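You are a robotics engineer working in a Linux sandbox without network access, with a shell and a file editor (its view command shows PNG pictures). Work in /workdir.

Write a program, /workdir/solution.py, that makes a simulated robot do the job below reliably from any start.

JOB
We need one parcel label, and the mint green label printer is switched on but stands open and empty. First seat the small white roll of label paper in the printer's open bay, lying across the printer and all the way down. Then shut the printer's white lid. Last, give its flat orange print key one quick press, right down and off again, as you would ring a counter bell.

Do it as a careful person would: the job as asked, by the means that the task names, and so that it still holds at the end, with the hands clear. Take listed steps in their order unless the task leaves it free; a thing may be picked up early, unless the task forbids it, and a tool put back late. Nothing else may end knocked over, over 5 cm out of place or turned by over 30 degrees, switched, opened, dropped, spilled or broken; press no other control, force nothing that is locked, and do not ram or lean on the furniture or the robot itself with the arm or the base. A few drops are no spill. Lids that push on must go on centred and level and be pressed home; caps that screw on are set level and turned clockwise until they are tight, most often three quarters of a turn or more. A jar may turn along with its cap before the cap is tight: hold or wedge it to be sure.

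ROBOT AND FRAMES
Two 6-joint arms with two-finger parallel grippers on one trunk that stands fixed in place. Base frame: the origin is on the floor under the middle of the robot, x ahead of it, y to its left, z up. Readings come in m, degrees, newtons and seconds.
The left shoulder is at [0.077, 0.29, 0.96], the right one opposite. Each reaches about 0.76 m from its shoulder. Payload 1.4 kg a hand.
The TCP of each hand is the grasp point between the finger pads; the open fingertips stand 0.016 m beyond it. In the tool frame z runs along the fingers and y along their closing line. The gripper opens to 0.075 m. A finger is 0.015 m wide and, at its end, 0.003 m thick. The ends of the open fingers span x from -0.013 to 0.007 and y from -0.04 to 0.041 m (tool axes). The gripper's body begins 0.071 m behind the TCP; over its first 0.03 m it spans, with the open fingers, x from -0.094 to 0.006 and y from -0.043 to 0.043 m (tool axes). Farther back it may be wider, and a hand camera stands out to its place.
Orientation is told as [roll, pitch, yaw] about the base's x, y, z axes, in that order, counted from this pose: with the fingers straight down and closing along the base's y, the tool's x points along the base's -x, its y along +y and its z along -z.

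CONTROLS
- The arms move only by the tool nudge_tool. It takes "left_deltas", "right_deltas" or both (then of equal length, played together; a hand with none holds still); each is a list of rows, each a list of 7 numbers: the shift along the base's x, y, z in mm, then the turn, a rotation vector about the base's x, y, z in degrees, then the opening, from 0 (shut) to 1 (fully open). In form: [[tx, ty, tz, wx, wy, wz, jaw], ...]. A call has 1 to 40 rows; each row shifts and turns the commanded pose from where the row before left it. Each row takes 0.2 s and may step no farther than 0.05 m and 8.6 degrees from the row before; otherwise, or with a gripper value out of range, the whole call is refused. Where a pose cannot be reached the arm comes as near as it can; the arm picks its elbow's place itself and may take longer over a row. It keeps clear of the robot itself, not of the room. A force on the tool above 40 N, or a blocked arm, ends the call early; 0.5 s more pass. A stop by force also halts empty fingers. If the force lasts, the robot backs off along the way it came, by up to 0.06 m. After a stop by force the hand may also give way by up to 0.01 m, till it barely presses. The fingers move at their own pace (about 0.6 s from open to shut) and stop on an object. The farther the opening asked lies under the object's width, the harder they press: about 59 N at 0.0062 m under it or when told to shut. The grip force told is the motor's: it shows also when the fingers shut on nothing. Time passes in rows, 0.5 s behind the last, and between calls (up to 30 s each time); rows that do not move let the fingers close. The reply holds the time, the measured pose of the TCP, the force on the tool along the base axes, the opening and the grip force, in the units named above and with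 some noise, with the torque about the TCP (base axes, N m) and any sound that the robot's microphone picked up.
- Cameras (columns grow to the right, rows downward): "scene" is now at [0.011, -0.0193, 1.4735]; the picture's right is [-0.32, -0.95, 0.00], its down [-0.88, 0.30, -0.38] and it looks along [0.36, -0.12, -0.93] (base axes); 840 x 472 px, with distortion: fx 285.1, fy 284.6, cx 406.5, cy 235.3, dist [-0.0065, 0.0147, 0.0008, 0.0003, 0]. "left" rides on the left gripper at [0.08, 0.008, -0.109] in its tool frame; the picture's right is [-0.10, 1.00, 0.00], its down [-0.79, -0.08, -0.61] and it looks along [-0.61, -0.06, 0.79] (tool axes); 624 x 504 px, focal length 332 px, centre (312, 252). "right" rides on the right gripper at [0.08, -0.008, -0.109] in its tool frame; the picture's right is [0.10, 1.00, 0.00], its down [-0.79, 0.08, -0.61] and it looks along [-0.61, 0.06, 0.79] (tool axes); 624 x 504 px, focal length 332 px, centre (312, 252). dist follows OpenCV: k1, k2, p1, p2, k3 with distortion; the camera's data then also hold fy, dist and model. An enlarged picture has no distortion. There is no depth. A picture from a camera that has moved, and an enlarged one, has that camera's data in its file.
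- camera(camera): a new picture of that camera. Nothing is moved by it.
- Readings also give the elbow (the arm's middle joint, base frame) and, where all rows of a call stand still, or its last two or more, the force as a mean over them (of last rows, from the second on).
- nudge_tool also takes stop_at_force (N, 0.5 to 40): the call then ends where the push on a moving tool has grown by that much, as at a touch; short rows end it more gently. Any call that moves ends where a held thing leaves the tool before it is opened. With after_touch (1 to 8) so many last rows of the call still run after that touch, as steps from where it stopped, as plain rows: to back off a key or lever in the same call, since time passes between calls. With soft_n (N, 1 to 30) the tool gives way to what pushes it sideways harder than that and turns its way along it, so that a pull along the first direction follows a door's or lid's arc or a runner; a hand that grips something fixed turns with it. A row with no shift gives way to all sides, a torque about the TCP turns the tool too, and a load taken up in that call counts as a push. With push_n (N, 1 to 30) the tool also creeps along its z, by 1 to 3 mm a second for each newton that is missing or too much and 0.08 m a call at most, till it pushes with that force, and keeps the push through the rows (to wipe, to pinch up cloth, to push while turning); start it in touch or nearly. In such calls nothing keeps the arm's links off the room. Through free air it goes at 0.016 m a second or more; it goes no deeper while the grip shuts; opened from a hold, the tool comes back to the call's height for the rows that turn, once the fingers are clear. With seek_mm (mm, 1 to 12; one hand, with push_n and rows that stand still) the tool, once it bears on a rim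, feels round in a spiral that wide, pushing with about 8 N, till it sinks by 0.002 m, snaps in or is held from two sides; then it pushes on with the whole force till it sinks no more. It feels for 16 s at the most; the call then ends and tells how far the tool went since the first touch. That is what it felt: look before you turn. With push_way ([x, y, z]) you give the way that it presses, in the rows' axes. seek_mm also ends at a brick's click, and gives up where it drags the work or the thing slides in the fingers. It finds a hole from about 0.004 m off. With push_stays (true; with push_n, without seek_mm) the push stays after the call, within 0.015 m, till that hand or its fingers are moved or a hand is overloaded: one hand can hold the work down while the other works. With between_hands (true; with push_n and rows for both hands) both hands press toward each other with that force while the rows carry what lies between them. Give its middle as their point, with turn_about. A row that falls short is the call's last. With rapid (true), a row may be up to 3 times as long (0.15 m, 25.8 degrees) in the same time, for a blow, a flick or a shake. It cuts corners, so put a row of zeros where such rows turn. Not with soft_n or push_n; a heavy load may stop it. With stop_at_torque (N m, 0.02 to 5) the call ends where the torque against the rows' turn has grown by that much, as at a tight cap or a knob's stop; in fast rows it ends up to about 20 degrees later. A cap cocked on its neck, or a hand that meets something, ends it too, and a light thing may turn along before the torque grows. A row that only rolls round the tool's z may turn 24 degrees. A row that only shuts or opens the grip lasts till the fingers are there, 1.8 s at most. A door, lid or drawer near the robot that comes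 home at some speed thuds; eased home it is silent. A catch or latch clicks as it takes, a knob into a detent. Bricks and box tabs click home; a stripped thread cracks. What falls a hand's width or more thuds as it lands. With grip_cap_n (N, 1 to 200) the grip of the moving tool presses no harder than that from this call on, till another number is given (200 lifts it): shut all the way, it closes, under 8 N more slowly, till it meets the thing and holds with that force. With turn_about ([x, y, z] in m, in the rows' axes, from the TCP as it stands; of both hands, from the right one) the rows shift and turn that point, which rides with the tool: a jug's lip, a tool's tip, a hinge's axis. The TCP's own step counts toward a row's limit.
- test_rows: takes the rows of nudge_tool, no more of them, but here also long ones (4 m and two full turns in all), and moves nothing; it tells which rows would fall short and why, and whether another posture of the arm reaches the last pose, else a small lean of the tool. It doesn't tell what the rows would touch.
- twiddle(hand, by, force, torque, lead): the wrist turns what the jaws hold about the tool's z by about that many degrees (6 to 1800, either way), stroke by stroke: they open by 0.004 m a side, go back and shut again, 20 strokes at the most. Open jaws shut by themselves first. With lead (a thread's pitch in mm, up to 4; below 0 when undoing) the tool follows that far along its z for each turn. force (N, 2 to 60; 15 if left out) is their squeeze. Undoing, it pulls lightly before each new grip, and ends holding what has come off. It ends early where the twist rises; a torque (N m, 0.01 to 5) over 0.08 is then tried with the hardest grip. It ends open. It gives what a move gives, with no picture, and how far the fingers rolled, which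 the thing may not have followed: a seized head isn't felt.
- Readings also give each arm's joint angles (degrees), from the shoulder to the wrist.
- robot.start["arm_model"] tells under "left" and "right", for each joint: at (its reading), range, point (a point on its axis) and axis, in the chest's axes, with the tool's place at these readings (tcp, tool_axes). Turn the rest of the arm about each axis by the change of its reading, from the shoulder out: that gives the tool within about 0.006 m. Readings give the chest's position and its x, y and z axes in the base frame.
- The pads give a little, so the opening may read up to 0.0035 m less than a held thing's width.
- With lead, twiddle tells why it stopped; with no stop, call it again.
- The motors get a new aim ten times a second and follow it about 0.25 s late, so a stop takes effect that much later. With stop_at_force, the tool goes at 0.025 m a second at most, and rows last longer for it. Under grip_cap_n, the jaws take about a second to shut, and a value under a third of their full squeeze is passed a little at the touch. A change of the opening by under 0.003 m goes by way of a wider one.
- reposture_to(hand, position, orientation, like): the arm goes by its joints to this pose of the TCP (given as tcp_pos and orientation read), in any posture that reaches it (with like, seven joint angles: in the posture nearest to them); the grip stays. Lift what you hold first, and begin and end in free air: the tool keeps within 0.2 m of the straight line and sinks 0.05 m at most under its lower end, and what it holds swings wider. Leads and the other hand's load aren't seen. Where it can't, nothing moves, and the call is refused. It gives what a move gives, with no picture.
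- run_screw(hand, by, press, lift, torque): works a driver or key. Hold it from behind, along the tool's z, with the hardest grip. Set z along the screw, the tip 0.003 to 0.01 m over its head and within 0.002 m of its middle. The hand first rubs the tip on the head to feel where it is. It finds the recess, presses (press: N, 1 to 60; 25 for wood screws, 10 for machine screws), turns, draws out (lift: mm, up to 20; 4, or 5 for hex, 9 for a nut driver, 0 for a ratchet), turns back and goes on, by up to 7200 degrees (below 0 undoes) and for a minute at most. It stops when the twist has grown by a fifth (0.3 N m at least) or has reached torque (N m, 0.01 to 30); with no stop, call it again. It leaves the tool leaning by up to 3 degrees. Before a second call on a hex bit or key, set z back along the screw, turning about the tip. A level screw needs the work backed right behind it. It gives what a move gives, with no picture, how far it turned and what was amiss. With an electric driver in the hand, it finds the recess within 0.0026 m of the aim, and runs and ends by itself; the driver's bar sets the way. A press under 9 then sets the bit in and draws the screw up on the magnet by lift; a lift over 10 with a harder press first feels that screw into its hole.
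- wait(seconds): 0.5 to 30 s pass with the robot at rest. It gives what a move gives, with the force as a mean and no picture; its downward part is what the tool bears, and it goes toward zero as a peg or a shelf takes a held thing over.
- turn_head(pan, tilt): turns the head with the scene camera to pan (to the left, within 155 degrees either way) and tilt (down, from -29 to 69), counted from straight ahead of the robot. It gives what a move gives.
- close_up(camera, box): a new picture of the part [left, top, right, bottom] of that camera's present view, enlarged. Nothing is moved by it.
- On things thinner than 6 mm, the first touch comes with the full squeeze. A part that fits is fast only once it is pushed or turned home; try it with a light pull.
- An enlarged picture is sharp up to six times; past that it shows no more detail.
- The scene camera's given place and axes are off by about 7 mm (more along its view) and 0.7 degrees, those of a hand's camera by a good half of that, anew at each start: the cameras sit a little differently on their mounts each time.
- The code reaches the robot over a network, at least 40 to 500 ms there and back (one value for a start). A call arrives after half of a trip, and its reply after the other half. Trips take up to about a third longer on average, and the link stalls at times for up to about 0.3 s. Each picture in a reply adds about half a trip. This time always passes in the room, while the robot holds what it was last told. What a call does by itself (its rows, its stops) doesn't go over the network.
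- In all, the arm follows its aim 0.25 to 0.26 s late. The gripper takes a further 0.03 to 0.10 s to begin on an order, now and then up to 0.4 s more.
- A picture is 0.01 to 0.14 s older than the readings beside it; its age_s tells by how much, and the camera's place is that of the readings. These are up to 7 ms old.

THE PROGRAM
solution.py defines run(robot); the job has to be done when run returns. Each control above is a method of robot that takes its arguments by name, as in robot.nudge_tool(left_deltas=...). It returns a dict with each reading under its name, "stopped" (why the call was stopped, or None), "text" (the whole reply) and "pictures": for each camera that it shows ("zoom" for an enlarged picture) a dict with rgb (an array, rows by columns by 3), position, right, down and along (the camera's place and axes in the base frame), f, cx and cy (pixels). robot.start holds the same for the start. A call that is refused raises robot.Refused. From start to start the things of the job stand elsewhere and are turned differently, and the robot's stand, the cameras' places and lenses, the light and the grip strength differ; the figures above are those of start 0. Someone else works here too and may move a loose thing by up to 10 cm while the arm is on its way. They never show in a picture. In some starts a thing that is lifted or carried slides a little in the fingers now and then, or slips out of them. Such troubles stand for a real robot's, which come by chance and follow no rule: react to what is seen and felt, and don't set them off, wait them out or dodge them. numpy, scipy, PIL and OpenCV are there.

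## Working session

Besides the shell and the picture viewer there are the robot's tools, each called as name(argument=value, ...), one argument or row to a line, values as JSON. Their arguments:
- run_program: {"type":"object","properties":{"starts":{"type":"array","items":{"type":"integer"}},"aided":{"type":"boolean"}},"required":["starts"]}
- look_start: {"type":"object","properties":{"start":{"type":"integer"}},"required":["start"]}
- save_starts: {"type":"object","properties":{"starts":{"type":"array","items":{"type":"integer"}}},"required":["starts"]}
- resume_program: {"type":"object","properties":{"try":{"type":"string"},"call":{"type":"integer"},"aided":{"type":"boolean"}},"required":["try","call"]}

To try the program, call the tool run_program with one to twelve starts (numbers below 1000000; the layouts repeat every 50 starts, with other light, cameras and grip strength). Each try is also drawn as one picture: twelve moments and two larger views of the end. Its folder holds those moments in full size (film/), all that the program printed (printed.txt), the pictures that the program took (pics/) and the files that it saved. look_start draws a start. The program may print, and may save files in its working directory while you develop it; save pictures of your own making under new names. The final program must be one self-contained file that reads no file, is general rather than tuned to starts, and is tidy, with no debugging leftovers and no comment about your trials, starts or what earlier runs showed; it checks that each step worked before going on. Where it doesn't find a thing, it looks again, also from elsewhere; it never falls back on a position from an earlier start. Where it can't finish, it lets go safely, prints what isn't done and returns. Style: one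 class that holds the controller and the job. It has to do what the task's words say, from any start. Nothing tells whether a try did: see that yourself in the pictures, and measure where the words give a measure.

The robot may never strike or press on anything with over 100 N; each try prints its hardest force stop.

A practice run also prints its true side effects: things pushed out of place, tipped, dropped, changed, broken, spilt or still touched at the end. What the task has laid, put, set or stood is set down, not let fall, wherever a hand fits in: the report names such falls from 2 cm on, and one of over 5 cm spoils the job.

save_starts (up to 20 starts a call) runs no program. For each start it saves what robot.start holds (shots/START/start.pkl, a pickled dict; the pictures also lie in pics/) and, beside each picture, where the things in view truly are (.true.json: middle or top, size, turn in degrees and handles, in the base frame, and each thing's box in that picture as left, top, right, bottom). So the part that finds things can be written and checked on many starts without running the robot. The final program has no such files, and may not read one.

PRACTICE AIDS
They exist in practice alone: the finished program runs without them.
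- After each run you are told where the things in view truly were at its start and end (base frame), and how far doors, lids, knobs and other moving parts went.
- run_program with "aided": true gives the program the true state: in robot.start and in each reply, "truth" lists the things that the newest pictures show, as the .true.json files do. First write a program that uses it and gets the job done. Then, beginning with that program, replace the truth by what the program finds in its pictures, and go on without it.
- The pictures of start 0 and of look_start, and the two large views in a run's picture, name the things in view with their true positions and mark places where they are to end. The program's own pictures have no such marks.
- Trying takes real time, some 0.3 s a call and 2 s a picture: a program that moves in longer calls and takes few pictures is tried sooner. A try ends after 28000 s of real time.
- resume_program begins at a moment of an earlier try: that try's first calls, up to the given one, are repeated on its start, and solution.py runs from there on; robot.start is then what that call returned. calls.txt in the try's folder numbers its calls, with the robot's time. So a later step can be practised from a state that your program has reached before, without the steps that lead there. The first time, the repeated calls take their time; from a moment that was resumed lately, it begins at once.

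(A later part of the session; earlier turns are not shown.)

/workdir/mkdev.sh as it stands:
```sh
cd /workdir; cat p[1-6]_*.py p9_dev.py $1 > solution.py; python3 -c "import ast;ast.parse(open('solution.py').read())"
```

```bash
cd /workdir; cat p6_job.py
```

```text
# ---------------------------------------------------------------- the job

PARKED = {hand: pose((0.25, 0.44 * side, 1.0), DOWN) for hand, side in SIDES.items()}
HEAD_SLACK = (0.02, 0.02, 0.012, 0.7, 0.7, 5)  # how far a thing may be from where a camera expects it
HAND_SLACK = (0.015, 0.015, 0.012, 4, 4, 5)
STEP_SLACK = (0.003, 0.003, 0.003, 0.4, 0.4, 0.6)  # after a small move of the same hand
LOWEST_SIGHT = 0.075  # a camera below this sees only the printer's side, so the last few centimetres go by the readings
HEAD_TURNS = ((0, 55), (25, 62), (-25, 62))
ROUNDS = 20
GRIP_FORCE = 40
RELAY_COST, HALF_SWEEP_COST = 3, 7  # what it costs to lay the roll down on its way, or to shut the lid in two sweeps
JOINT_LAG = np.array([0.23, 0.7, 0.37, 0.28, 0.34, 0.28])  # how far friction keeps each joint behind its aim
# The rows of the tap, as the aim's height over the key and the newtons by which the soft joints lead beyond it.
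TAP_STROKE = [(-0.0005, 0), (-0.002, 1), (-0.0025, 3), (-0.0025, 5.5), (0.008, -3), (0.025, -1)]
TAP_START = 0.0065  # how far over the key it begins


class Setback(Exception):
    """A step has not gone as planned; it may be tried again."""


def shows_roll(fit):
    return fit.match > 0.7 and fit.count > 45


def required(plan, complaint):
    if not plan.hand:
        raise Setback(complaint)
    return plan


class LabelJob:
    def __init__(self, robot):
        self.robot, self.reading = robot, robot.start
        self.aim = {hand: self.tool(hand) for hand in SIDES}
        self.opening = {hand: FULL_OPENING for hand in SIDES}
        self.mount, self.mount_match = {}, {hand: 0.0 for hand in SIDES}  # each hand's camera in the tool's frame
        self.holder, self.grip = None, None  # the hand that holds the roll, and the roll's pose in its frame
        self.printer, self.lid = None, LID_OPEN  # as last seen, by whichever camera
        self.overview, self.last_look = None, pose()  # the head's picture, and the tool's pose at the last look
        self.tries, self.relays = Counter(), 0  # how often each hand has gone at each work, and the roll was laid down
        self.clicks = 0  # in how many moves a click was heard
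        self.in_sight = self.seated = self.latched = self.tapped = False

    def handicaps(self, work, hands=SIDES):
        """A hand costs the more, the more often it has tried this work."""
        return {hand: self.tries[hand, work] ** 2 / 2 for hand in hands}

    # ------------------------------------------------------------ moving

    def tool(self, hand):
        angles = Rotation.from_euler("xyz", self.reading[f"{hand}_orientation"], degrees=True)
        return pose(self.reading[f"{hand}_tcp_pos"], angles.as_matrix() @ DOWN)

    def rows(self, hand, poses):
        rows = []
        for corner in poses:
            for target in between(self.aim[hand], corner, 0.049, 8.4):
                shift, spin = target[:3, 3] - self.aim[hand][:3, 3], turn_vector(target[:3, :3] @ self.aim[hand][:3, :3].T)
                rows.append([*(shift / MM).tolist(), *spin.tolist(), float(self.opening[hand] / FULL_OPENING)])
                self.aim[hand] = target
        return rows

    def follow(self, hand, poses, **options):
        """Aim the tool at these poses in turn."""
        rows = self.rows(hand, poses)
        for first in range(0, len(rows), 40):
            self.reading = self.robot.nudge_tool(**{f"{hand}_deltas": rows[first:first + 40]}, **options)
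            self.clicks += "click" in self.reading["text"]
            if self.reading["stopped"] or "out of reach" in self.reading["text"]:
                self.aim[hand] = self.tool(hand)
                raise Setback("the arm was stopped on its way")

    def come_to_rest(self, hand):
        for _ in range(4):
            before, self.reading = self.tool(hand), self.robot.wait(seconds=0.5)
            if gap(before, self.tool(hand))[0] < 0.0005:
                break

    def steer(self, hand, poses, free=True):
        """Lead the tool through the poses, each joint aimed ahead by its lag; tells by how much the last is missed.

        In free air the miss shows how the arm sags, which later moves then allow for.
        """
        way = joints_for(hand, np.concatenate([[self.tool(hand)], poses]))
        way[1:] += JOINT_LAG * np.clip(np.diff(way, axis=0) / 0.15, -1, 1)
        way = np.clip(eased(way), JOINT_LOW + 0.5, JOINT_HIGH - 0.5)
        self.follow(hand, tool_at(hand, way))
        if way[-12:, 2].min() < EASY_ELBOW:
            self.come_to_rest(hand)
        here, aim = self.tool(hand), self.aim[hand]
        miss, twist = here[:3, 3] - poses[-1][:3, 3], turn_vector(here[:3, :3] @ poses[-1][:3, :3].T)
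        if free:
            self.aim[hand] = pose(aim[:3, 3] + 0.5 * np.clip(miss, -0.008, 0.008), turn(twist, 0.5) @ aim[:3, :3])
        return miss

    def move(self, hand, target):
        """Move straight to the target through free air."""
        return self.steer(hand, between(self.tool(hand), target, 0.012))

    def ease(self, hand, target):
        """Move slowly to a target at which the hand may meet something."""
        return self.steer(hand, between(self.tool(hand), target, 0.005), free=False)

    def settle(self, hand, target, tolerance):
        """Move straight to the target, and correct until the readings are within the tolerance of it."""
        for _ in range(4):
            if np.linalg.norm(self.move(hand, target) * (1, 1, 0.6)) < tolerance:
                break

    def set_opening(self, hand, opening, **options):
        self.opening[hand] = opening
        self.follow(hand, [self.aim[hand]], **options)

    def outline(self, hand):
        points = hand_points(max(self.opening[hand], self.reading[f"{hand}_opening"]))
        return np.vstack([points, carry(self.grip, ROLL_POINTS)]) if hand == self.holder else points

    def travel(self, hand, goal):
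        """Go round the printer to the goal, once the other hand is out of the way."""
        self.withdraw(other for other in SIDES if other != hand and gap(goal, PARKED[hand])[0] > 0.03)
        corners = route(hand, self.tool(hand), goal, self.outline(hand), self.printer, printer_boxes(self.lid))
        self.steer(hand, joint_way(hand, corners))

    def lift(self, hand, distance=LIFT):
        """Raise the hand as straight up as it can go without a finger brushing what lies between the two."""
        tool = self.tool(hand)
        self.move(hand, shifted(tool, distance * unit(Z - tool[2, 1] * tool[:3, 1])))

    def park_both(self):
        ways = {hand: joint_way(hand, joints_for(hand, np.array([self.aim[hand], PARKED[hand]]))) for hand in SIDES}
        count = max(map(len, ways.values()))
        self.reading = self.robot.nudge_tool(**{
            f"{hand}_deltas": self.rows(hand, list(way) + [way[-1]] * (count - len(way))) for hand, way in ways.items()})

    def withdraw(self, hands=SIDES):
        """Take the hands out of the work and out of the head's view."""
        self.has_roll()
        for hand in hands:
            if gap(self.tool(hand), PARKED[hand])[0] > 0.03:
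                height = self.tool(hand)[2, 3] - DESK_HEIGHT
                if height < 0.075:
                    self.lift(hand, min(0.08 - height, LIFT))
                self.travel(hand, PARKED[hand])
            if hand != self.holder and self.opening[hand] != FULL_OPENING:
                self.set_opening(hand, FULL_OPENING)

    # ------------------------------------------------------------ looking with the head

    def head_views(self, turns=HEAD_TURNS):
        """Pictures of the desk, from one direction of the head after another."""
        for pan, tilt in turns:
            self.reading = self.robot.turn_head(pan=pan, tilt=tilt)
            yield make_view(self.robot.camera(camera="scene")["pictures"]["scene"])

    def zoom(self, view, point, half_height):
        pixel = project(view, point)[0]
        half = half_height * view.focal / np.linalg.norm(point - view.camera[:3, 3]) * np.array([1.6, 1])
        size = np.array(view.clear.shape[::-1])
        box = np.r_[np.clip(pixel - half, 0, size - 20), np.clip(pixel + half, 20, size)]
        return make_view(self.robot.close_up(camera="scene", box=box.round().astype(int).tolist())["pictures"]["zoom"])

    def survey(self):
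        """Find the printer, and how far its lid is open."""
        for view in self.head_views():
            known = [] if self.printer is None else [carry(self.printer, np.array([[0.03, 0, 0.04]]))[0]]
            for place in known + pale_patches(view, DESK_HEIGHT + 0.04, 0.004, 0.08)[:4]:
                close, shape = self.zoom(view, place, 0.15), printer_shape(self.lid)
                guesses = search(close, shape, pose((*place[:2], DESK_HEIGHT)), 0.2, 0.085, np.arange(0, 360, 6))
                fit = best_fit(close, shape, guesses, HEAD_SLACK)
                if fit.match > 0.45:
                    lid = lid_angle(close, fit.pose)
                    fit = refine(close, printer_shape(lid), fit.pose, HEAD_SLACK)
                    if fit.match > 0.65:
                        self.printer, self.lid, self.overview = pose(fit.pose[:3, 3], turn(Z, heading(fit.pose))), lid, view
                        self.last_look = pose()
                        return
        raise Setback("the printer is not to be seen")

    def spot_roll(self, view, enlarge):
        """The roll's pose if it lies on the desk in this picture, or else None."""
        printer = solids(printer_boxes(self.lid), self.printer)
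        for place in pale_patches(masked(view, printer, 2), self.printer[2, 3] + ROLL_RADIUS, 0.0004, 0.004)[:5]:
            close = masked(self.zoom(view, place, 0.1) if enlarge else view, printer, 3)
            fit = fit_roll(close, pose(place), 0.025, np.arange(0, 180, 8), (0.02, 0.02, 0.003, 0.01, 1, 8))
            if shows_roll(fit):
                return fit.pose
        return None

    # ------------------------------------------------------------ looking with a hand

    def hand_view(self, hand):
        """A picture with the gripper masked. Wide open fingers in it show how the camera sits on its mount."""
        view = make_view(self.robot.camera(camera=hand)["pictures"][hand])
        opening, tool = self.reading[f"{hand}_opening"], self.tool(hand)
        mount = self.mount.setdefault(hand, inverse(tool) @ view.camera)
        if opening > 0.07:
            fit = refine(view._replace(camera=mount), finger_shape(opening), pose(), (0.003,) * 3 + (0.25,) * 3,
                         mount[:3, 3], (24, 16, 8, 4, 3))
            if fit.match > max(self.mount_match[hand], 0.6):
                self.mount[hand], self.mount_match[hand] = inverse(fit.pose) @ mount, fit.match
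        return masked(view._replace(camera=tool @ self.mount[hand]), [carry(tool, s) for s in hand_solids(opening)], 3)

    def see_printer(self, hand, view):
        shape, tool, pivot = printer_shape(self.lid), self.tool(hand), self.tool(hand)[:3, 3]
        roll = tool @ self.grip if hand == self.holder else self.printer @ RESTING_POSES[0]
        view = masked(view, [carry(roll, ROLL_POINTS)], 6)
        fit = refine(view, shape, self.printer, STEP_SLACK if gap(tool, self.last_look)[0] < 0.04 else HAND_SLACK, pivot)
        for rise in (0, 0.018, -0.018):
            if fit.match < 0.68:
                guesses = search(view, shape, shifted(self.printer, rise * Z), 0.15, 0.04, np.arange(-8, 9, 4))
                fit = best_fit(view, shape, [fit.pose] + guesses, HAND_SLACK, pivot)
        self.in_sight = fit.match > 0.55 and fit.count > 80
        if not self.in_sight:
            raise Setback("the printer is not where it was")
        self.printer, self.last_look = fit.pose, tool

    def look(self, hand):
        """Measure where the printer is, and the roll if the hand holds it."""
        view = self.hand_view(hand)
        if (inverse(self.printer) @ view.camera)[2, 3] > LOWEST_SIGHT or gap(self.tool(hand), self.last_look)[0] > 0.08:
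            self.see_printer(hand, view)
        if hand == self.holder:
            self.see_grip(hand, view)
        return view

    def sight_printer(self, hand, tool):
        """Look at the printer from a safe distance, with the hand held about as at this pose."""
        self.travel(hand, standoff(hand, tool, self.outline(hand), self.printer, self.lid))
        self.look(hand)

    def peer_at(self, point):
        """A hand's picture from above of a point in the printer's frame, or None if that is out of reach."""
        work = tuple(point)
        plan = best_plan(plan_look, self.handicaps(work), carry(self.printer, point[None])[0], self.printer, self.lid)
        if not plan.hand:
            return None
        self.tries[plan.hand, work] += 1
        self.travel(plan.hand, plan.pose)
        return self.look(plan.hand)

    def see_roll(self, view, guess):
        """The pose of the roll that lies on the desk near the guess."""
        guess = pose(guess[:3, 3], turn(Z, heading(guess)))
        fit = fit_roll(view, guess, 0.04, np.arange(-12, 13, 6), (0.02, 0.02, 0.01, 0.01, 4, 8))
        if fit.match < 0.65 or fit.count < 50:
            raise Setback("the roll is not where it was")
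        return fit.pose

    def see_roll_in_bay(self, view):
        """The roll's pose if it lies in the bay in any way, or else None; notes whether it is seated."""
        shape, slack = roll_by_printer(self.printer, self.lid), (0.004, 0.004, 0.002, 0.01, 5, 6)
        fit = best_fit(view, shape, self.printer @ RESTING_POSES, slack)
        there = fit.match > 0.7 and fit.count > 32 and all(
            test(view, self.printer, self.lid, fit.pose) for test in (is_white, hides_rails))
        self.seated = there and is_seated(inverse(self.printer) @ fit.pose)
        return fit.pose if there else None

    def has_roll(self):
        """Whether the fingers still span the roll; what they hold in any other way they let go of."""
        if self.holder and not -0.008 < self.reading[f"{self.holder}_opening"] - width(self.grip) < 0.003:
            hand, self.holder = self.holder, None
            self.set_opening(hand, min(self.reading[f"{hand}_opening"] + 0.008, FULL_OPENING))
        return self.holder is not None

    def see_grip(self, hand, view):
        """Measure how the roll sits in the fingers, where it may have slid; tells whether it showed."""
        if not self.has_roll():
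            raise Setback("the roll is not between the fingers")
        tool, view = self.tool(hand), view._replace(clear=np.ones_like(view.clear))
        shape = roll_by_printer(self.printer, self.lid)
        sideways, tilting = (Y, 0 * Y) if by_ends(self.grip) else (X, Y)  # the ways in which the fingers let it slide
        slack = np.r_[0.003 * (sideways + Z), 4 * tilting]
        least = (0.0007, 0.0007, 0.0007, 0.01, 1.5, 1.5)
        fit = refine(view, shape, tool @ self.grip, np.maximum(slack, least))
        for shifts, tilts in (((-0.007, 0, 0.007), (-20, 0, 20)), ((-0.02, -0.01, 0, 0.01, 0.02), (-40, -15, 15, 40))):
            if fit.match < 0.8:
                shift, down, tilt = combinations(shifts, (-0.005, 0, 0.006, 0.012), tilts if tilting.any() else [0])
                slid = pose(np.outer(shift, sideways) + np.outer(down, Z), turn(tilting, tilt))
                other = best_fit(view, shape, [fit.pose, *(tool @ self.grip @ slid)], np.maximum(2.6 * slack, least))
                fit = other if other.count > 1.15 * fit.count and other.match > fit.match else fit
        if shows_roll(fit):
            self.grip = inverse(tool) @ fit.pose
        return shows_roll(fit)

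    # ------------------------------------------------------------ the roll

    def find_roll(self):
        """Look for the roll on the desk, in the bay, behind the printer and off to the sides."""
        roll = self.spot_roll(self.overview, enlarge=True)
        if roll is None:
            roll = self.see_roll_in_bay(self.zoom(self.overview, carry(self.printer, SEAT[None])[0], 0.15))
        behind = turn(Z, (0, 60, -60)) @ (self.printer[:3, :3].T @ unit(self.printer[:3, 3] * (1, 1, 0)))
        for point in (SEAT, *(0.03 * X + 0.11 * behind)):
            view = self.peer_at(point) if roll is None else None
            if view is not None:
                roll = self.see_roll_in_bay(view) if point is SEAT else None
                roll = self.spot_roll(view, enlarge=False) if roll is None else roll
        if roll is None:
            self.withdraw()
            rolls = (self.spot_roll(view, enlarge=True) for view in self.head_views(HEAD_TURNS[::-1]))
            roll = next((roll for roll in rolls if roll is not None), None)
        if roll is None:
            raise Setback("the roll is not to be seen")
        return roll

    def cost_of_pick(self, hand, style, roll):
        """What a pick costs if things prove a little farther off than they seem."""
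        farther = -0.012 * inward(hand, roll)
        plan = plan_pick(hand, style, shifted(roll, farther), shifted(self.printer, farther), self.lid)
        return plan.cost + self.handicaps(style)[hand]

    def load_roll(self):
        """Bring the roll into the bay, or else nearer to it if no hand can both take it and seat it."""
        seatings = {(hand, style): plan_seating(hand, GRIPS[style][0], self.printer).cost for hand in SIDES for style in GRIPS}
        takers = sorted((way for way in seatings if seatings[way] < np.inf), key=seatings.get)
        if not takers:
            raise Setback("the bay is out of reach")
        bearable = seatings[takers[0]] + RELAY_COST * (1 + self.relays) ** 2
        if not self.holder:
            roll = self.find_roll()
            if self.seated:
                return
            picks = {way: self.cost_of_pick(*way, roll) for way in seatings}
            way = min(seatings, key=lambda way: picks[way] + seatings[way])
            if seatings[way] > bearable or picks[way] > min(picks.values()) + RELAY_COST * (2 + self.relays):
                way = min(picks, key=lambda way: picks[way] + list(GRIPS).index(way[1]) / 8)
            self.tries[way] += 1
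            self.pick(*way, roll)
        if plan_seating(self.holder, self.grip, self.printer).cost < bearable + 2:
            self.seat(self.holder)
        else:
            self.relays += 1
            self.lay_down(*takers[(self.relays - 1) % len(takers)])

    def pick(self, hand, style, roll):
        def planned(like=None):
            return required(plan_pick(hand, style, roll, self.printer, self.lid, like), "the roll cannot be grasped where it lies")

        from_bay = in_bay(roll, self.printer)
        self.travel(hand, backed(planned().pose, PICK_LOOKS)[0])
        for distance in (PICK_LOOKS[1], 0):
            if from_bay:
                roll = self.see_roll_in_bay(self.look(hand))
                if roll is None or self.seated:
                    raise Setback("the roll does not lie as it seemed to")
            else:
                before, roll = roll, self.see_roll(self.hand_view(hand), roll)
                if gap(before, roll)[0] < 0.025:  # no more than the cameras differ by, so it holds for the printer too
                    self.printer = shifted(self.printer, roll[:3, 3] - before[:3, 3])
            plan = planned(like=self.tool(hand))
            self.opening[hand] = pick_opening(plan.grip, roll, self.printer)
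            self.settle(hand, backed(plan.pose, [distance])[0], 0.0025)
        self.set_opening(hand, 0, grip_cap_n=GRIP_FORCE)
        self.holder, self.grip = hand, plan.grip
        if not self.has_roll():
            raise Setback("the fingers have missed the roll")
        self.lift(hand)
        if not self.see_grip(hand, self.hand_view(hand)):
            self.ease(hand, plan.pose)
            self.let_go(hand)
            raise Setback("the roll sits badly in the fingers")

    def let_go(self, hand):
        self.holder = None
        self.set_opening(hand, width(self.grip) + RELEASE_PLAY)
        self.lift(hand)

    def lay_down(self, taker, style):
        """Set the roll on the desk, where the taker can grasp it in this style."""
        hand, spots = self.holder, free_spots(self.overview, self.printer[2, 3])
        plan = required(plan_laying(hand, self.grip, spots, taker, style, self.printer, self.lid),
                        "there is no place to lay the roll")
        self.travel(hand, shifted(plan.pose, 0.03 * Z) @ inverse(self.grip))
        self.see_grip(hand, self.hand_view(hand))
        for height in np.arange(0.008, -0.035, -0.007):
            if self.ease(hand, shifted(plan.pose, height * Z) @ inverse(self.grip))[2] > 0.006:
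                break
        self.let_go(hand)

    def put_aside(self):
        if self.has_roll():
            self.lay_down(self.holder, 10)

    def seat(self, hand):
        def above(height):
            return self.printer @ shifted(plan.pose, height * Z + aside * Y) @ inverse(self.grip)

        def offset():
            self.look(hand)
            return (inverse(self.printer) @ self.tool(hand) @ self.grip - plan.pose)[:3, 3]

        plan, aside = required(plan_seating(hand, self.grip, self.printer), "the bay is out of reach"), 0.0
        self.sight_printer(hand, above(SEAT_LOOKS[0]))
        plan = required(plan_seating(hand, self.grip, self.printer), "the bay is out of reach")
        hover, entry = np.maximum(np.array([SEAT_LOOKS[1], ENTRY]) - (plan.pose[2, 3] - SEAT[2]), 0)
        self.travel(hand, above(hover + 0.02))
        for _ in range(4):
            if (np.abs(offset() - hover * Z) < (0.003, 0.0015, 0.004)).all():
                break
            self.move(hand, above(hover))
        for deeper in np.arange(6) * 0.001:  # a roll that rests on a guide slides off it toward the middle
            self.ease(hand, above(entry - deeper))
            off = offset()
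            if off[2] < entry + 0.004 and abs(off[1]) < (0.0045 if entry else 0.002):
                break
            aside -= np.clip(0.5 * off[1], -0.002, 0.002)
        else:
            self.move(hand, above(hover + 0.02))
            raise Setback("the roll does not go in between its guides")
        aside = 0.0
        if entry:
            self.ease(hand, above(-0.001))
        self.let_go(hand)
        self.see_roll_in_bay(self.look(hand))

    # ------------------------------------------------------------ the lid and the key

    def plan_sweep(self, hands):
        """A sweep that shuts the lid, or one that brings it half way where the whole is much harder."""
        hands = self.handicaps("lid", hands)
        whole = best_plan(plan_push, hands, self.printer, self.lid, 0)
        if self.lid > 70 and whole.cost > HALF_SWEEP_COST:
            half = best_plan(plan_push, hands, self.printer, self.lid, 50, limit=min(whole.cost - HALF_SWEEP_COST, 40))
            whole = half if half.hand else whole
        return required(whole, "the lid is out of reach")

    def shut_lid(self):
        plan = self.plan_sweep(SIDES)
        hand = plan.hand
        self.tries[hand, "lid"] += 1
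        self.sight_printer(hand, self.printer @ tip_at((0.02, 0, 0.1), plan.pose[0, :3, :3]))
        plan = self.plan_sweep([hand])
        way = self.printer @ np.concatenate([plan.pose, [shifted(plan.pose[-1], -0.004 * Z)]])
        self.set_opening(hand, 0)
        self.travel(hand, way[0])
        self.move(hand, way[1])
        self.lid = lid_limit(carry(plan.pose[-1], hand_points(0))).clip(0, self.lid)
        steps, clicks = [0.01] * (len(way) - 4) + [0.005] * 2, self.clicks
        self.steer(hand, np.concatenate([between(*leg) for leg in zip(way[1:], way[2:], steps)]), free=False)
        self.latched = self.latched or self.clicks > clicks
        self.lift(hand)

    def tap_key(self):
        def above(height):
            return self.printer @ shifted(plan.pose, height * Z)

        plan = required(best_plan(plan_tap, self.handicaps("key"), self.printer), "the print key is out of reach")
        hand = plan.hand
        self.tries[hand, "key"] += 1
        self.sight_printer(hand, above(TAP_LOOKS[0]))
        plan = required(plan_tap(hand, self.printer), "the print key is out of reach")
        self.set_opening(hand, 0)
        self.travel(hand, above(TAP_LOOKS[0]))
        self.look(hand)
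        for _ in range(4):
            self.move(hand, above(2 * TAP_LOOKS[1]))
            self.move(hand, above(TAP_LOOKS[1]))
            self.look(hand)
            if np.linalg.norm((inverse(self.printer) @ self.tool(hand) - plan.pose)[:2, 3]) < 0.004:
                break
        else:
            raise Setback("the fingers do not come to rest over the print key")
        self.tapped, clicks = True, self.clicks  # the key is not pressed again, unless it is sure to have been missed
        self.attempt(lambda: self.strike_key(hand))
        self.move(hand, above(TAP_LOOKS[0]))
        label = self.see_label(hand)
        if label is False and self.clicks == clicks:
            self.tapped = False
            raise Setback("the print key has not gone down")
        if not label:
            print("The print key was pressed, but no label is to be seen on the tray.")

    def strike_key(self, hand):
        """Creep up to the key, then press it down and come off it again in one call."""
        def height():
            return max(carry(inverse(self.printer) @ self.tool(hand), hand_points(0))[:, 2].min() - KEY[2], 0)

        def play(stroke, drop=0.0):
            heights, forces = np.transpose(stroke)
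            leads = np.outer(forces, np.degrees(levers(hand, self.tool(hand)) / JOINT_STIFFNESS))
            self.follow(hand, tool_at(hand, joints_for(hand, lifted(self.aim[hand], heights - drop)) + leads))

        for _ in range(4):
            if height() > TAP_START + 0.002:
                play([(max(TAP_START - height(), -0.004), 0)])
        play([(height() / 2, 0)] + TAP_STROKE, height())

    def see_label(self, hand):
        """Whether a label has come out on the tray, or None if that cannot be seen."""
        self.reading = self.robot.wait(seconds=3)
        label = shows_label(self.look(hand), self.printer)
        view = self.peer_at(TRAY) if label is None else None
        return label if view is None else shows_label(view, self.printer)

    # ------------------------------------------------------------ the whole

    def left_to_do(self):
        steps = ((self.seated, "seat the roll", self.load_roll),
                 (self.lid < (4 if self.latched else 1.5), "shut the lid", self.shut_lid),
                 (self.tapped, "press the print key", self.tap_key))
        return [(name, step) for done, name, step in steps if not done]

    def attempt(self, step):
        try:
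            step()
        except (Setback, self.robot.Refused) as setback:
            print(f"Setback: {setback}.")

    def next_step(self):
        if not self.in_sight:
            self.attempt(self.put_aside)
        if not (self.has_roll() and self.in_sight):
            self.withdraw()
            self.survey()
        for _, step in self.left_to_do()[:1]:
            step()

    def run(self):
        self.park_both()
        for _ in range(ROUNDS):
            if not self.tapped:
                self.attempt(self.next_step)
        self.attempt(self.put_aside)
        self.attempt(self.withdraw)
        if not self.tapped:
            self.attempt(self.survey)
        for name, _ in self.left_to_do():
            print(f"Not done: {name}.")


def run(robot):
    LabelJob(robot).run()
```

```bash
cd /workdir; sed -n 190,215p bak/s6/p5_plan.py; cat k2.py; cat xg.py; cat p9_dev.py
```

```text
    return Plan() if best is None else Plan(cost, hand, ways[best])


def plan_tap(hand, printer, limit=40):
    """The tool's pose, in the printer's frame, with the ends of the shut fingers on the print key.

    The fingers lean, so that the wrist gives way and cushions the key's stop; an upright hand bounces off it.
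    """
    rotations = printer[:3, :3].T @ leanings(hand, carry(printer, KEY[None])[0])
    points = hand_points(0)
    ends = carry(pose(rotation=rotations), points[points[:, 2] > 0.012])
    weights = np.exp((ends[..., 2:].min(1, keepdims=True) - ends[..., 2:]) / 0.001)
    tools = pose(KEY - (weights * ends).sum(1) / weights.sum(1), rotations)
    cushion = np.linalg.norm(levers(hand, printer @ tools)[:, 3:], axis=1)
    costs = strain(hand, printer @ lifted(tools, np.r_[-0.01, TAP_LOOKS])) + tightness(cushion, 0.07, 0.14)
    best, cost = cheapest(costs, lambda chosen: tightness(np.minimum(
        *clearance(tools[chosen], points[points[:, 2] < 0], pose(), printer_boxes(0))), 0.004, 0.014), limit)
    return Plan() if best is None else Plan(cost, hand, tools[best])


def plan_look(hand, point, printer, lid, limit=40):
    """The tool's pose from which its camera looks steeply down on the point."""
    rotations = leanings(hand, point)
    which, distance = combinations(range(len(rotations)), (0.11, 0.14, 0.17))
    tools = pose(point, rotations[which]) @ pose(-np.outer(distance, Z))
    sight = unit(point - carry(tools, HAND_CAMERA[None])[:, 0])
from dbg import *
H={h:0 for h in SIDES}
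for s in range(40):
    O,a,_,_=truth(s); pr=pose(O,turn(Z,a)); key=carry(pr,KEY[None])[0]
    out=f'{s:2d} '
    P={h:plan_tap(h,pr) for h in SIDES}
    for h in sorted(P,key=lambda h:P[h].cost):
        p=P[h]; d=np.linalg.norm((key-arm_base(h))[:2])
        if not p.hand: out+=f'| {h[0]} {d:.2f} none ';continue
        R=p.pose[:3,:3]; t=pr@p.pose; q=joints_for(h,t)
        out+=f'| {h[0]} {d:.2f} c{p.cost:4.1f} lean {np.degrees(np.arccos(-R[2,2])):2.0f} xz {R[2,0]:5.2f} yz {R[2,1]:5.2f} e{q[2]:3.0f} r{q[5]:4.0f} lev {np.round(levers(h,t)[3:]*1e3).astype(int)} '
    print(out)

V1 = [(-.5,0),(-2,1),(-2.5,3),(-2.5,5.5),(8,-3),(25,-1)]
def _place(hand, printer, rot, opening=0.0):
    points = hand_points(opening); ends = carry(pose(rotation=rot), points[points[:, 2] > 0.012])
    w = np.exp((ends[:, 2:].min() - ends[:, 2:]) / 0.001)
    return pose(KEY - (w * ends).sum(0) / w.sum(), rot)
def _rot(hand, printer, pitch, sideways, roll):
    out = carry(printer, KEY[None])[0] - arm_base(hand)
    return printer[:3, :3].T @ turn(Z, np.degrees(np.arctan2(out[1], out[0]))) @ turn(Y, -pitch) @ turn(X, sideways) @ turn(Z, roll) @ DOWN
def _send(self, hand, poses, **o):
    rows = []; k = 2.9 if o.get('rapid') else 1
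    for corner in poses:
        for target in between(self.aim[hand], corner, 0.049 * k, 8.4 * k):
            shift, spin = target[:3, 3] - self.aim[hand][:3, 3], turn_vector(target[:3, :3] @ self.aim[hand][:3, :3].T)
            rows.append([*(shift / MM).tolist(), *spin.tolist(), float(self.opening[hand] / FULL_OPENING)]); self.aim[hand] = target
    t = self.reading['time_s']
    self.reading = self.robot.nudge_tool(**{f"{hand}_deltas": rows}, **o)
    _LOG.append(dict(kind='tap', hand=hand, rows=rows, reading={k: v for k, v in self.reading.items() if k not in ('pictures', 'truth')}))
    if self.reading["stopped"] or "out of reach" in self.reading["text"]:
        self.aim[hand] = self.tool(hand)
        if 'after_touch' not in o: raise Setback("stopped")
def _taps(self, hand, rot, variants, reps):
    def height(): return carry(inverse(self.printer) @ self.tool(hand), hand_points(self.opening[hand]))[:, 2].min() - KEY[2]
    def rows(stroke, drop, v={}):
        T = np.transpose(stroke); heights, forces = T[:2]; tool = self.tool(hand); lv = levers(hand, tool)
        leads = np.outer(forces, np.degrees(lv / JOINT_STIFFNESS) * np.where(np.arange(6) > 2, v.get('wl', 1), v.get('al', 1)))
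        aims = lifted(self.aim[hand], heights * MM - drop)
        if len(T) > 2: aims = shifted(aims, np.outer(T[2] * MM, -inward(hand, tool)))
        return tool_at(hand, joints_for(hand, aims) + leads)
    res = {k: '' for k in variants}
    self.set_opening(hand, 0); self.travel(hand, self.printer @ shifted(_place(hand, self.printer, rot), 0.04 * Z)); self.look(hand)
    for rep in range(reps):
        for i, (name, v) in enumerate(variants.items()):
            off = (v['off'] if 'off' in v else (-1.5, 0, 1.5)[rep % 3]) * MM
            self.opening[hand] = v.get('open', 0) * MM
            out = -inward(hand, self.tool(hand)); a, b = v.get('at', (0, 0))
            base = _place(hand, self.printer, rot, self.opening[hand])
            def above(h): return shifted(self.printer @ shifted(base, h * Z), (a * out + b * np.cross(Z, out)) * MM)
            try:
                self.move(hand, above(0.024))
                if i == 0 and rep % 5 == 0: self.move(hand, above(0.012)); self.look(hand); self.move(hand, above(0.024))
                self.move(hand, above(0.012))
                start = v.get('start', 6.5) * MM
                for _ in range(4):
                    if height() + off > start + 0.002: self.follow(hand, rows([(max(start - height() - off, -0.004) / MM, 0)], 0))
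                h = height() + off
                if 'fn' in v: n = v['fn'](self, hand, h, rows, v)
                else:
                    R = v.get('rows', V1); pre = [(h / 2 / MM, 0, 0)[:len(R[0])]] * v.get('pre', 1)
                    _send(self, hand, rows(pre + R, h, v), **v.get('o', {})); n = self.reading['text'].count('click')
                res[name] += str(n).replace('1', '.')
            except Setback:
                res[name] += 'S'; self.lift(hand)
    self.move(hand, shifted(self.tool(hand), 0.02 * Z))
    lv = levers(hand, self.tool(hand))
    _print(hand[0], 'lean', round(np.degrees(np.arccos(-rot[2, 2]))), 'xz', round(rot[2, 0], 2), 'yz', round(rot[2, 1], 2), 'e', round(joints_for(hand, self.tool(hand))[2]), 'lev', np.round(lv[1:] * 1e3).astype(int), f'n{reps}', *[f'{k}:{v.replace(".", "")}' for k, v in res.items()])
def _run(self):
    self.park_both(); self.survey(); self.seated = True
    for _ in range(3):
        if self.lid > 4: self.attempt(self.shut_lid); self.withdraw(); self.survey()
    _experiment(self)
LabelJob.run = _run
def _go(self, variants, reps, posture=None, hand=None):
    hand = hand or best_plan(plan_tap, self.handicaps('key'), self.printer).hand
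    get = lambda: plan_tap(hand, self.printer).pose[:3, :3] if posture is None else _rot(hand, self.printer, *posture)
    tool = _place(hand, self.printer, get())
    if joint_room(hand, self.printer @ lifted(tool, np.r_[-0.01, TAP_LOOKS])).min() < 2: return _print(posture, 'no')
    self.sight_printer(hand, self.printer @ shifted(tool, TAP_LOOKS[0] * Z))
    if posture: _print(posture, end=' ')
    _taps(self, hand, get(), variants, reps)
TA = [(-3.0,-0.6),(-1.1,-0.1),(-3.8,0.2),(-5.4,0.5),(-5.9,2.0),(4.3,0.1),(11.3,-1.4),(25,-1)]
TB = [(-1.9,-1.4,2.4),(-2.0,-0.3,1.8),(0.7,0.5,4.2),(-3.7,1.1,3.6),(0,2.4,0.8),(11,-1.2,0.1),(11.9,-3.3,-1),(25,-1,0)]
def _stroke(self, hand, h, R):
    "R rows: (height mm over the key by the arm or None to stay, N down, N inward, mm down by the wrist alone)"
    t = self.tool(hand); out = -inward(hand, t); A = np.array([-Z, -out]); q = joints_for(hand, t)
    J = A @ (carry(tool_at(hand, q + 0.01 * np.eye(6)), FINGERTIP[None])[:, 0] - carry(tool_at(hand, q), FINGERTIP[None])[0]).T / np.radians(0.01)
    H = np.array([0 if r[0] is None else r[0] * MM - h for r in R]); R = np.array([(list(r) + [0, 0])[1:4] for r in R], float)
    W = J[0] * (np.arange(6) > 2); W = W / (W @ W)
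    return tool_at(hand, joints_for(hand, lifted(self.aim[hand], H)) + np.degrees(R[:, :2] @ J / JOINT_STIFFNESS + np.outer(R[:, 2] * MM, W)))
def _two(land, release, split=True, **k):
    def fn(self, hand, h, rows, v):
        L = land(h / MM) if callable(land) else land
        P = _stroke(self, hand, h, L + release); c = lambda: self.reading['text'].count('click')
        if not split: _send(self, hand, P); return c()
        _send(self, hand, P[:len(L)]); n = c(); _send(self, hand, P[len(L):])
        return ('.' if n == 1 else str(n)) + 'r' * min(c(), 1)
    return dict(fn=fn, **k)


import pickle as _pk, time as _tm
np.set_printoptions(precision=1, suppress=True, linewidth=170)
_Base = LabelJob
_LOG = []
_lines = ['']
_truth = {}
def _say(*a):
    _lines.append(' '.join(map(str, a)))
_print = print
def print(*a):
    _say('!!', *a)
_best_fit = best_fit
def best_fit(*a, **k):
    f = _best_fit(*a, **k); _lines[-1] += f' <{f.match:.2f}/{f.count}>'; return f
_inked = shows_label
def shows_label(v, p):
    s = _inked(v, p); _say('INK', s); return s
class _Robot:
    def __init__(s, r): s.r, s.start, s.Refused = r, r.start, r.Refused
    def __getattr__(s, n):
        def call(**k):
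            out = getattr(s.r, n)(**k)
            if n in ('camera', 'close_up'):
                t = out.get('truth') or []
                _truth.clear(); _truth.update({x['name']: x for x in (t['things'] if isinstance(t, dict) else t)})
            return out
        return call
class LabelJob(_Base):
    def follow(self, hand, poses, **o):
        before = self.aim[hand]
        try: super().follow(hand, poses, **o)
        finally:
            r = self.reading; t = self.tool(hand); p = poses[-1]
            _LOG.append(dict(kind='move', hand=hand, start=before, poses=np.array(poses), tool=t, opts=o, reading={k: v for k, v in r.items() if k != 'pictures'}))
            extra = [l[:110] for l in r['text'].split('\n') if not l.startswith(('left_', 'right_', 'chest', 'head', 'time', 'left joints', 'right joints', 'stops so far', 'stopped in'))]
            _say(f"  t{r['time_s']} {hand[0]} n{len(poses)} d", np.round((p[:3, 3] - before[:3, 3]) * 1e3).astype(int), 'Fz', r[hand + '_ft_force'][2], 'op', r[hand + '_opening'], 'e', round(r[hand + '_joint angles'][3]), (r['stopped'] or '')[:90], extra or '')
    def steer(self, hand, poses, *a, **k):
        m = super().steer(hand, poses, *a, **k); _lines[-1] += ' miss ' + str(m * 1e3); return m
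    def zoom(self, *a, **k):
        v = super().zoom(*a, **k); self._log(v, 'zoom', None); return v
    def head_views(self, *a):
        for v in super().head_views(*a):
            self._log(v, 'head', None); yield v
    def _log(self, v, hand, tool):
        _LOG.append(dict(kind='view', hand=hand, camera=v.camera, focal=v.focal, centre=v.centre, rgb=cv2.imencode('.png', v.rgb.round().astype(np.uint8))[1], clear=cv2.imencode('.png', v.clear)[1], tool=tool, grip=self.grip if hand == self.holder else None, lid=self.lid, t=self.reading['time_s'], printer=self.printer, truth=dict(_truth), opening=self.reading.get(hand + '_opening')))
        _say('view', sum(l['kind'] == 'view' for l in _LOG) - 1, hand, round(self.mount_match.get(hand, 0), 2) or '')
    def hand_view(self, hand):
        v = super().hand_view(hand); self._log(v, hand, self.tool(hand)); return v
    def note(self, what, f, show=True, **k):
        _LOG.append(dict(kind=what, pose=f, **k))
        if show: _lines[-1] += f' {what} {f[:3, 3] * 1e3} y{heading(f):.1f} {np.degrees(f[2, :2])}'
    def true_roll(self):
        if 'thermal label roll' in _truth and 'printer roll bay' in _truth:
            b = _truth['printer roll bay']; d = np.array(_truth['thermal label roll']['centre']) - (*b['top'][:2], 0.75)
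            y = b['yaw'] - 90; y += 180 * round((heading(self.printer) - y) / 180)
            return 'true ' + str(turn(Z, -y) @ d * 1e3)
        return ''
    def see_printer(self, hand, *a, **k):
        super().see_printer(hand, *a, **k); f = self.printer; self.note('printer', f)
        if hand != self.holder: _lines[-1] += ' tip ' + str(carry(inverse(f) @ self.tool(hand), FINGERTIP[None])[0] * 1e3)
    def see_roll(self, *a, **k):
        f = super().see_roll(*a, **k); self.note('roll', f); return f
    def see_roll_in_bay(self, *a, **k):
        f = super().see_roll_in_bay(*a, **k)
        if f is not None: self.note('seated', f, False, printer=self.printer); g = inverse(self.printer) @ f; _say('    BAY', g[:3, 3] * 1e3, np.degrees(g[[0, 2], 0]), self.seated, self.true_roll())
        return f
    def see_grip(self, hand, *a, **k):
        r = super().see_grip(hand, *a, **k); self.note('grip', self.grip); _lines[-1] += '' if r else ' UNSEEN'
        f = inverse(self.printer) @ self.tool(hand) @ self.grip; _say('    ROLL', f[:3, 3] * 1e3, np.degrees(f[[0, 2], 0]), self.true_roll()); return r
    def survey(self, *a, **k):
        super().survey(*a, **k); self.note('head printer', self.printer, lid=self.lid); _lines[-1] += f' lid {self.lid}'
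    def spot_roll(self, *a, **k):
        f = super().spot_roll(*a, **k)
        if f is not None: self.note('head roll', f)
        return f
def _wrap(name):
    def f(self, *a, **k):
        _say('==', name, *[x for x in a if isinstance(x, (str, int))]); return getattr(_Base, name)(self, *a, **k)
    setattr(LabelJob, name, f)
for _n in ('pick', 'seat', 'lay_down', 'shut_lid', 'tap_key', 'peer_at'): _wrap(_n)
def run(robot):
    job = LabelJob(_Robot(robot))
    try:
        job.run()
    finally:
        _pk.dump(_LOG, open('log.pkl', 'wb')); open('dev.txt', 'w').write('\n'.join(_lines) + '\n')
```

```bash
cd /workdir; cp p5_plan.py bak/p5_newcosts.py; cp bak/s6/p5_plan.py p5_plan.py; sh mkdev.sh; head -20 dbg.py; python3 k2.py; ls runs | tail -20
```

```text
import pickle,json,time,sys,glob
exec(''.join(open(f).read() for f in sorted(glob.glob('/workdir/p[1-5]_*.py'))))
np.set_printoptions(precision=4,suppress=True,linewidth=170)
from mk import mont
from lib import truth,from_rpy
def overlay(rgb,view,shape,frame,k=2,crop=True,im=None):
    if im is None: im=cv2.resize(rgb[:,:,::-1],None,fx=k,fy=k,interpolation=cv2.INTER_CUBIC)
    e,px,n=shown(view,shape,frame);off,st,cl=find_steps(view,px,n,e.contrast,3)
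    for p,o,s,c in zip(px,off,st,cl):
        col=(255,0,0) if not c else (0,160,0) if (s>0.04 and abs(o)<1.5) else (0,0,255)
        cv2.circle(im,tuple(np.clip((p+0.5)*k*16-8,-1e6,1e6).astype(int)),16,col,-1,cv2.LINE_AA,4)
    if crop:
        lo=np.maximum(px.min(0)*k-20,0).astype(int);hi=(px.max(0)*k+20).astype(int);im=im[lo[1]:hi[1],lo[0]:hi[0]]
    return im
 0 | l 0.57 c 1.0 lean 28 xz  0.33 yz  0.33 e 70 r -96 lev [ 88 -95  15] | r 0.66 c 1.8 lean 40 xz  0.17 yz  0.62 e 60 r 102 lev [170  41 -28] 
 1 | r 0.57 c 1.0 lean 28 xz  0.33 yz -0.33 e 70 r -96 lev [ 88 -95  15] | l 0.60 c 1.1 lean 24 xz  0.11 yz  0.39 e 61 r-101 lev [111 -46  18] 
 2 | l 0.57 c 1.0 lean 28 xz  0.33 yz  0.33 e 66 r -96 lev [ 88 -95  15] | r 0.66 c 1.8 lean 40 xz  0.17 yz -0.62 e 59 r-102 lev [170 -41  28] 
 3 | l 0.59 c 1.0 lean 28 xz  0.33 yz  0.33 e 57 r -96 lev [ 89 -94  15] | r 0.63 c 1.1 lean 32 xz  0.14 yz -0.51 e 62 r-101 lev [142 -44  23] 
 4 | l 0.49 c 1.0 lean 28 xz  0.33 yz  0.33 e 99 r -94 lev [ 84 -97  15] | r 0.65 c 1.8 lean 40 xz -0.00 yz  0.64 e 60 r  86 lev [160  42 -29] 
 5 | r 0.63 c 1.1 lean 32 xz  0.14 yz -0.51 e 60 r-101 lev [142 -44  23] | l 0.70 c 3.0 lean 48 xz  0.19 yz  0.72 e 53 r-102 lev [195 -36  33] 
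 6 | l 0.56 c 1.0 lean 28 xz  0.33 yz  0.33 e 71 r -95 lev [ 88 -95  15] | r 0.62 c 1.1 lean 32 xz -0.00 yz  0.53 e 60 r  86 lev [131  45 -24] 
 7 | r 0.57 c 1.0 lean 28 xz  0.33 yz -0.33 e 66 r -96 lev [ 88 -95  15] | l 0.60 c 1.1 lean 24 xz  0.11 yz  0.39 e 57 r-101 lev [111 -46  18] 
 8 | r 0.59 c 1.0 lean 28 xz  0.33 yz  0.33 e 60 r  96 lev [ 89  94 -15] | l 0.35 c 1.1 lean 30 xz  0.43 yz -0.25 e 96 r  39 lev [-74 110 -11] 
 9 | r 0.60 c 1.1 lean 24 xz  0.11 yz -0.39 e 57 r-101 lev [111 -46  18] | l 0.63 c 1.1 lean 32 xz  0.14 yz  0.51 e 61 r-101 lev [142 -44  23] 
10 | r 0.51 c 1.0 lean 28 xz  0.33 yz -0.33 e 92 r -94 lev [ 85 -96  15] | l 0.52 c 1.0 lean 28 xz  0.33 yz -0.33 e 87 r  95 lev [ 86  96 -15] 
11 | l 0.63 c 1.1 lean 32 xz  0.14 yz -0.51 e 59 r 101 lev [142  44 -23] | r 0.64 c 1.2 lean 32 xz  0.14 yz -0.51 e 55 r-101 lev [142 -44  23] 
12 | l 0.49 c 1.0 lean 28 xz  0.33 yz  0.33 e 98 r -94 lev [ 84 -97  15] | r 0.45 c 1.0 lean 28 xz  0.33 yz  0.33 e109 r  93 lev [ 82  98 -15] 
13 | l 0.54 c 1.0 lean 28 xz  0.33 yz  0.33 e 79 r -95 lev [ 87 -95  15] | r 0.62 c 1.1 lean 32 xz  0.14 yz -0.51 e 64 r-101 lev [142 -44  23] 
14 | r 0.55 c 1.0 lean 28 xz  0.33 yz -0.33 e 76 r -95 lev [ 87 -95  15] | l 0.41 c 1.1 lean 28 xz  0.33 yz  0.33 e121 r -91 lev [  78 -100   15] 
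15 | l 0.45 c 1.0 lean 28 xz  0.33 yz  0.33 e109 r -93 lev [ 82 -98  15] | r 0.69 c 2.8 lean 48 xz  0.19 yz  0.72 e 57 r 102 lev [195  36 -33] 
16 | r 0.52 c 1.0 lean 28 xz  0.33 yz -0.33 e 88 r -94 lev [ 86 -96  15] | l 0.49 c 1.0 lean 28 xz  0.33 yz  0.33 e 99 r -94 lev [ 84 -97  15] 
17 | l 0.52 c 1.0 lean 28 xz  0.33 yz  0.33 e 88 r -95 lev [ 86 -96  15] | r 0.65 c 1.7 lean 35 xz -0.07 yz  0.57 e 52 r 105 lev [148  -5 -26] 
18 | r 0.50 c 1.0 lean 28 xz  0.33 yz -0.33 e 95 r -94 lev [ 85 -97  15] | l 0.50 c 1.0 lean 28 xz  0.33 yz  0.33 e 96 r -94 lev [ 84 -97  15] 
19 | l 0.53 c 1.0 lean 28 xz  0.33 yz  0.33 e 84 r -95 lev [ 86 -96  15] | r 0.61 c 1.1 lean 32 xz  0.14 yz  0.51 e 71 r 101 lev [142  44 -23] 
20 | r 0.54 c 1.0 lean 28 xz  0.33 yz  0.33 e 81 r  95 lev [ 87  95 -15] | l 0.44 c 1.0 lean 28 xz  0.33 yz  0.33 e113 r -92 lev [ 80 -99  15] 
21 | r 0.57 c 1.0 lean 28 xz  0.33 yz -0.33 e 69 r -96 lev [ 88 -95  15] | l 0.58 c 1.0 lean 28 xz  0.33 yz -0.33 e 61 r  96 lev [ 89  94 -15] 
22 | l 0.59 c 1.0 lean 28 xz  0.33 yz  0.33 e 60 r -96 lev [ 89 -94  15] | r 0.63 c 1.1 lean 32 xz  0.14 yz  0.51 e 62 r 101 lev [142  44 -23] 
23 | r 0.50 c 1.0 lean 28 xz  0.33 yz  0.33 e 96 r  94 lev [ 84  96 -15] | l 0.48 c 1.0 lean 28 xz  0.33 yz  0.33 e102 r -93 lev [ 83 -97  15] 
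24 | r 0.52 c 1.0 lean 28 xz  0.33 yz  0.33 e 88 r  95 lev [ 86  96 -15] | l 0.62 c 1.1 lean 32 xz -0.00 yz  0.53 e 61 r -86 lev [131 -46  24] 
25 | l 0.51 c 1.0 lean 28 xz  0.33 yz  0.33 e 92 r -94 lev [ 85 -96  15] | r 0.65 c 1.5 lean 35 xz -0.07 yz -0.57 e 55 r-105 lev [148   4  26] 
26 | l 0.61 c 1.1 lean 32 xz -0.00 yz  0.53 e 63 r -86 lev [131 -46  24] | r 0.63 c 1.1 lean 32 xz  0.14 yz -0.51 e 63 r-101 lev [142 -44  23] 
27 | l 0.39 c 1.1 lean 30 xz  0.48 yz -0.13 e 87 r  55 lev [-63 118  -6] | r 0.64 c 1.2 lean 32 xz  0.14 yz -0.51 e 56 r-101 lev [142 -44  23] 
28 | r 0.63 c 1.1 lean 32 xz  0.14 yz  0.51 e 62 r 101 lev [142  44 -23] | l 0.67 c 1.9 lean 40 xz  0.17 yz -0.62 e 54 r 102 lev [170  41 -28] 
29 | r 0.57 c 1.0 lean 28 xz  0.33 yz -0.33 e 67 r -96 lev [ 88 -95  15] | l 0.56 c 1.0 lean 28 xz  0.33 yz  0.33 e 72 r -95 lev [ 88 -95  15] 
30 | l 0.50 c 1.0 lean 28 xz  0.33 yz  0.33 e 96 r -94 lev [ 84 -97  15] | r 0.68 c 2.3 lean 42 xz -0.03 yz  0.67 e 52 r 105 lev [177  -4 -31] 
31 | r 0.64 c 1.1 lean 32 xz  0.14 yz -0.51 e 57 r-101 lev [142 -44  23] | l 0.65 c 1.7 lean 35 xz -0.07 yz  0.57 e 52 r-105 lev [148   4  26] 
32 | l 0.42 c 1.1 lean 28 xz  0.33 yz  0.33 e119 r -91 lev [  79 -100   15] | r 0.63 c 1.1 lean 32 xz  0.14 yz -0.51 e 62 r-101 lev [142 -44  23] 
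33 | r 0.62 c 1.1 lean 32 xz  0.14 yz  0.51 e 65 r 101 lev [142  44 -23] | l 0.68 c 2.1 lean 42 xz -0.03 yz  0.67 e 54 r-105 lev [177   4  31] 
34 | l 0.57 c 1.0 lean 28 xz  0.33 yz  0.33 e 68 r -96 lev [ 88 -95  15] | r 0.69 c 2.9 lean 48 xz  0.19 yz  0.72 e 58 r 102 lev [195  36 -33] 
35 | l 0.54 c 1.0 lean 28 xz  0.33 yz  0.33 e 81 r -95 lev [ 87 -95  15] | r 0.59 c 1.0 lean 28 xz  0.33 yz -0.33 e 56 r -96 lev [ 89 -94  15] 
36 | l 0.50 c 1.0 lean 28 xz  0.33 yz -0.33 e 95 r  94 lev [ 85  96 -15] | r 0.67 c 1.8 lean 40 xz  0.17 yz  0.62 e 57 r 102 lev [170  41 -28] 
37 | l 0.51 c 1.0 lean 28 xz  0.33 yz  0.33 e 93 r -94 lev [ 85 -96  15] | r 0.64 c 1.2 lean 32 xz  0.14 yz  0.51 e 56 r 101 lev [142  44 -23] 
38 | l 0.50 c 1.0 lean 28 xz  0.33 yz  0.33 e 96 r -94 lev [ 84 -97  15] | r 0.63 c 1.1 lean 32 xz  0.14 yz -0.51 e 59 r-101 lev [142 -44  23] 
39 | l 0.53 c 1.0 lean 28 xz  0.33 yz  0.33 e 83 r -95 lev [ 86 -96  15] | r 0.69 c 2.8 lean 48 xz  0.19 yz  0.72 e 58 r 102 lev [195  36 -33] 
048_start111
048_start14
048_start26
048_start27
048_start28
048_start3
048_start31
048_start33
048_start8
048_start9
049_start33
049_start8
050_start111
050_start33
051_start111
051_start33
052_start116
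052_start33
053_start111
053_start33
```

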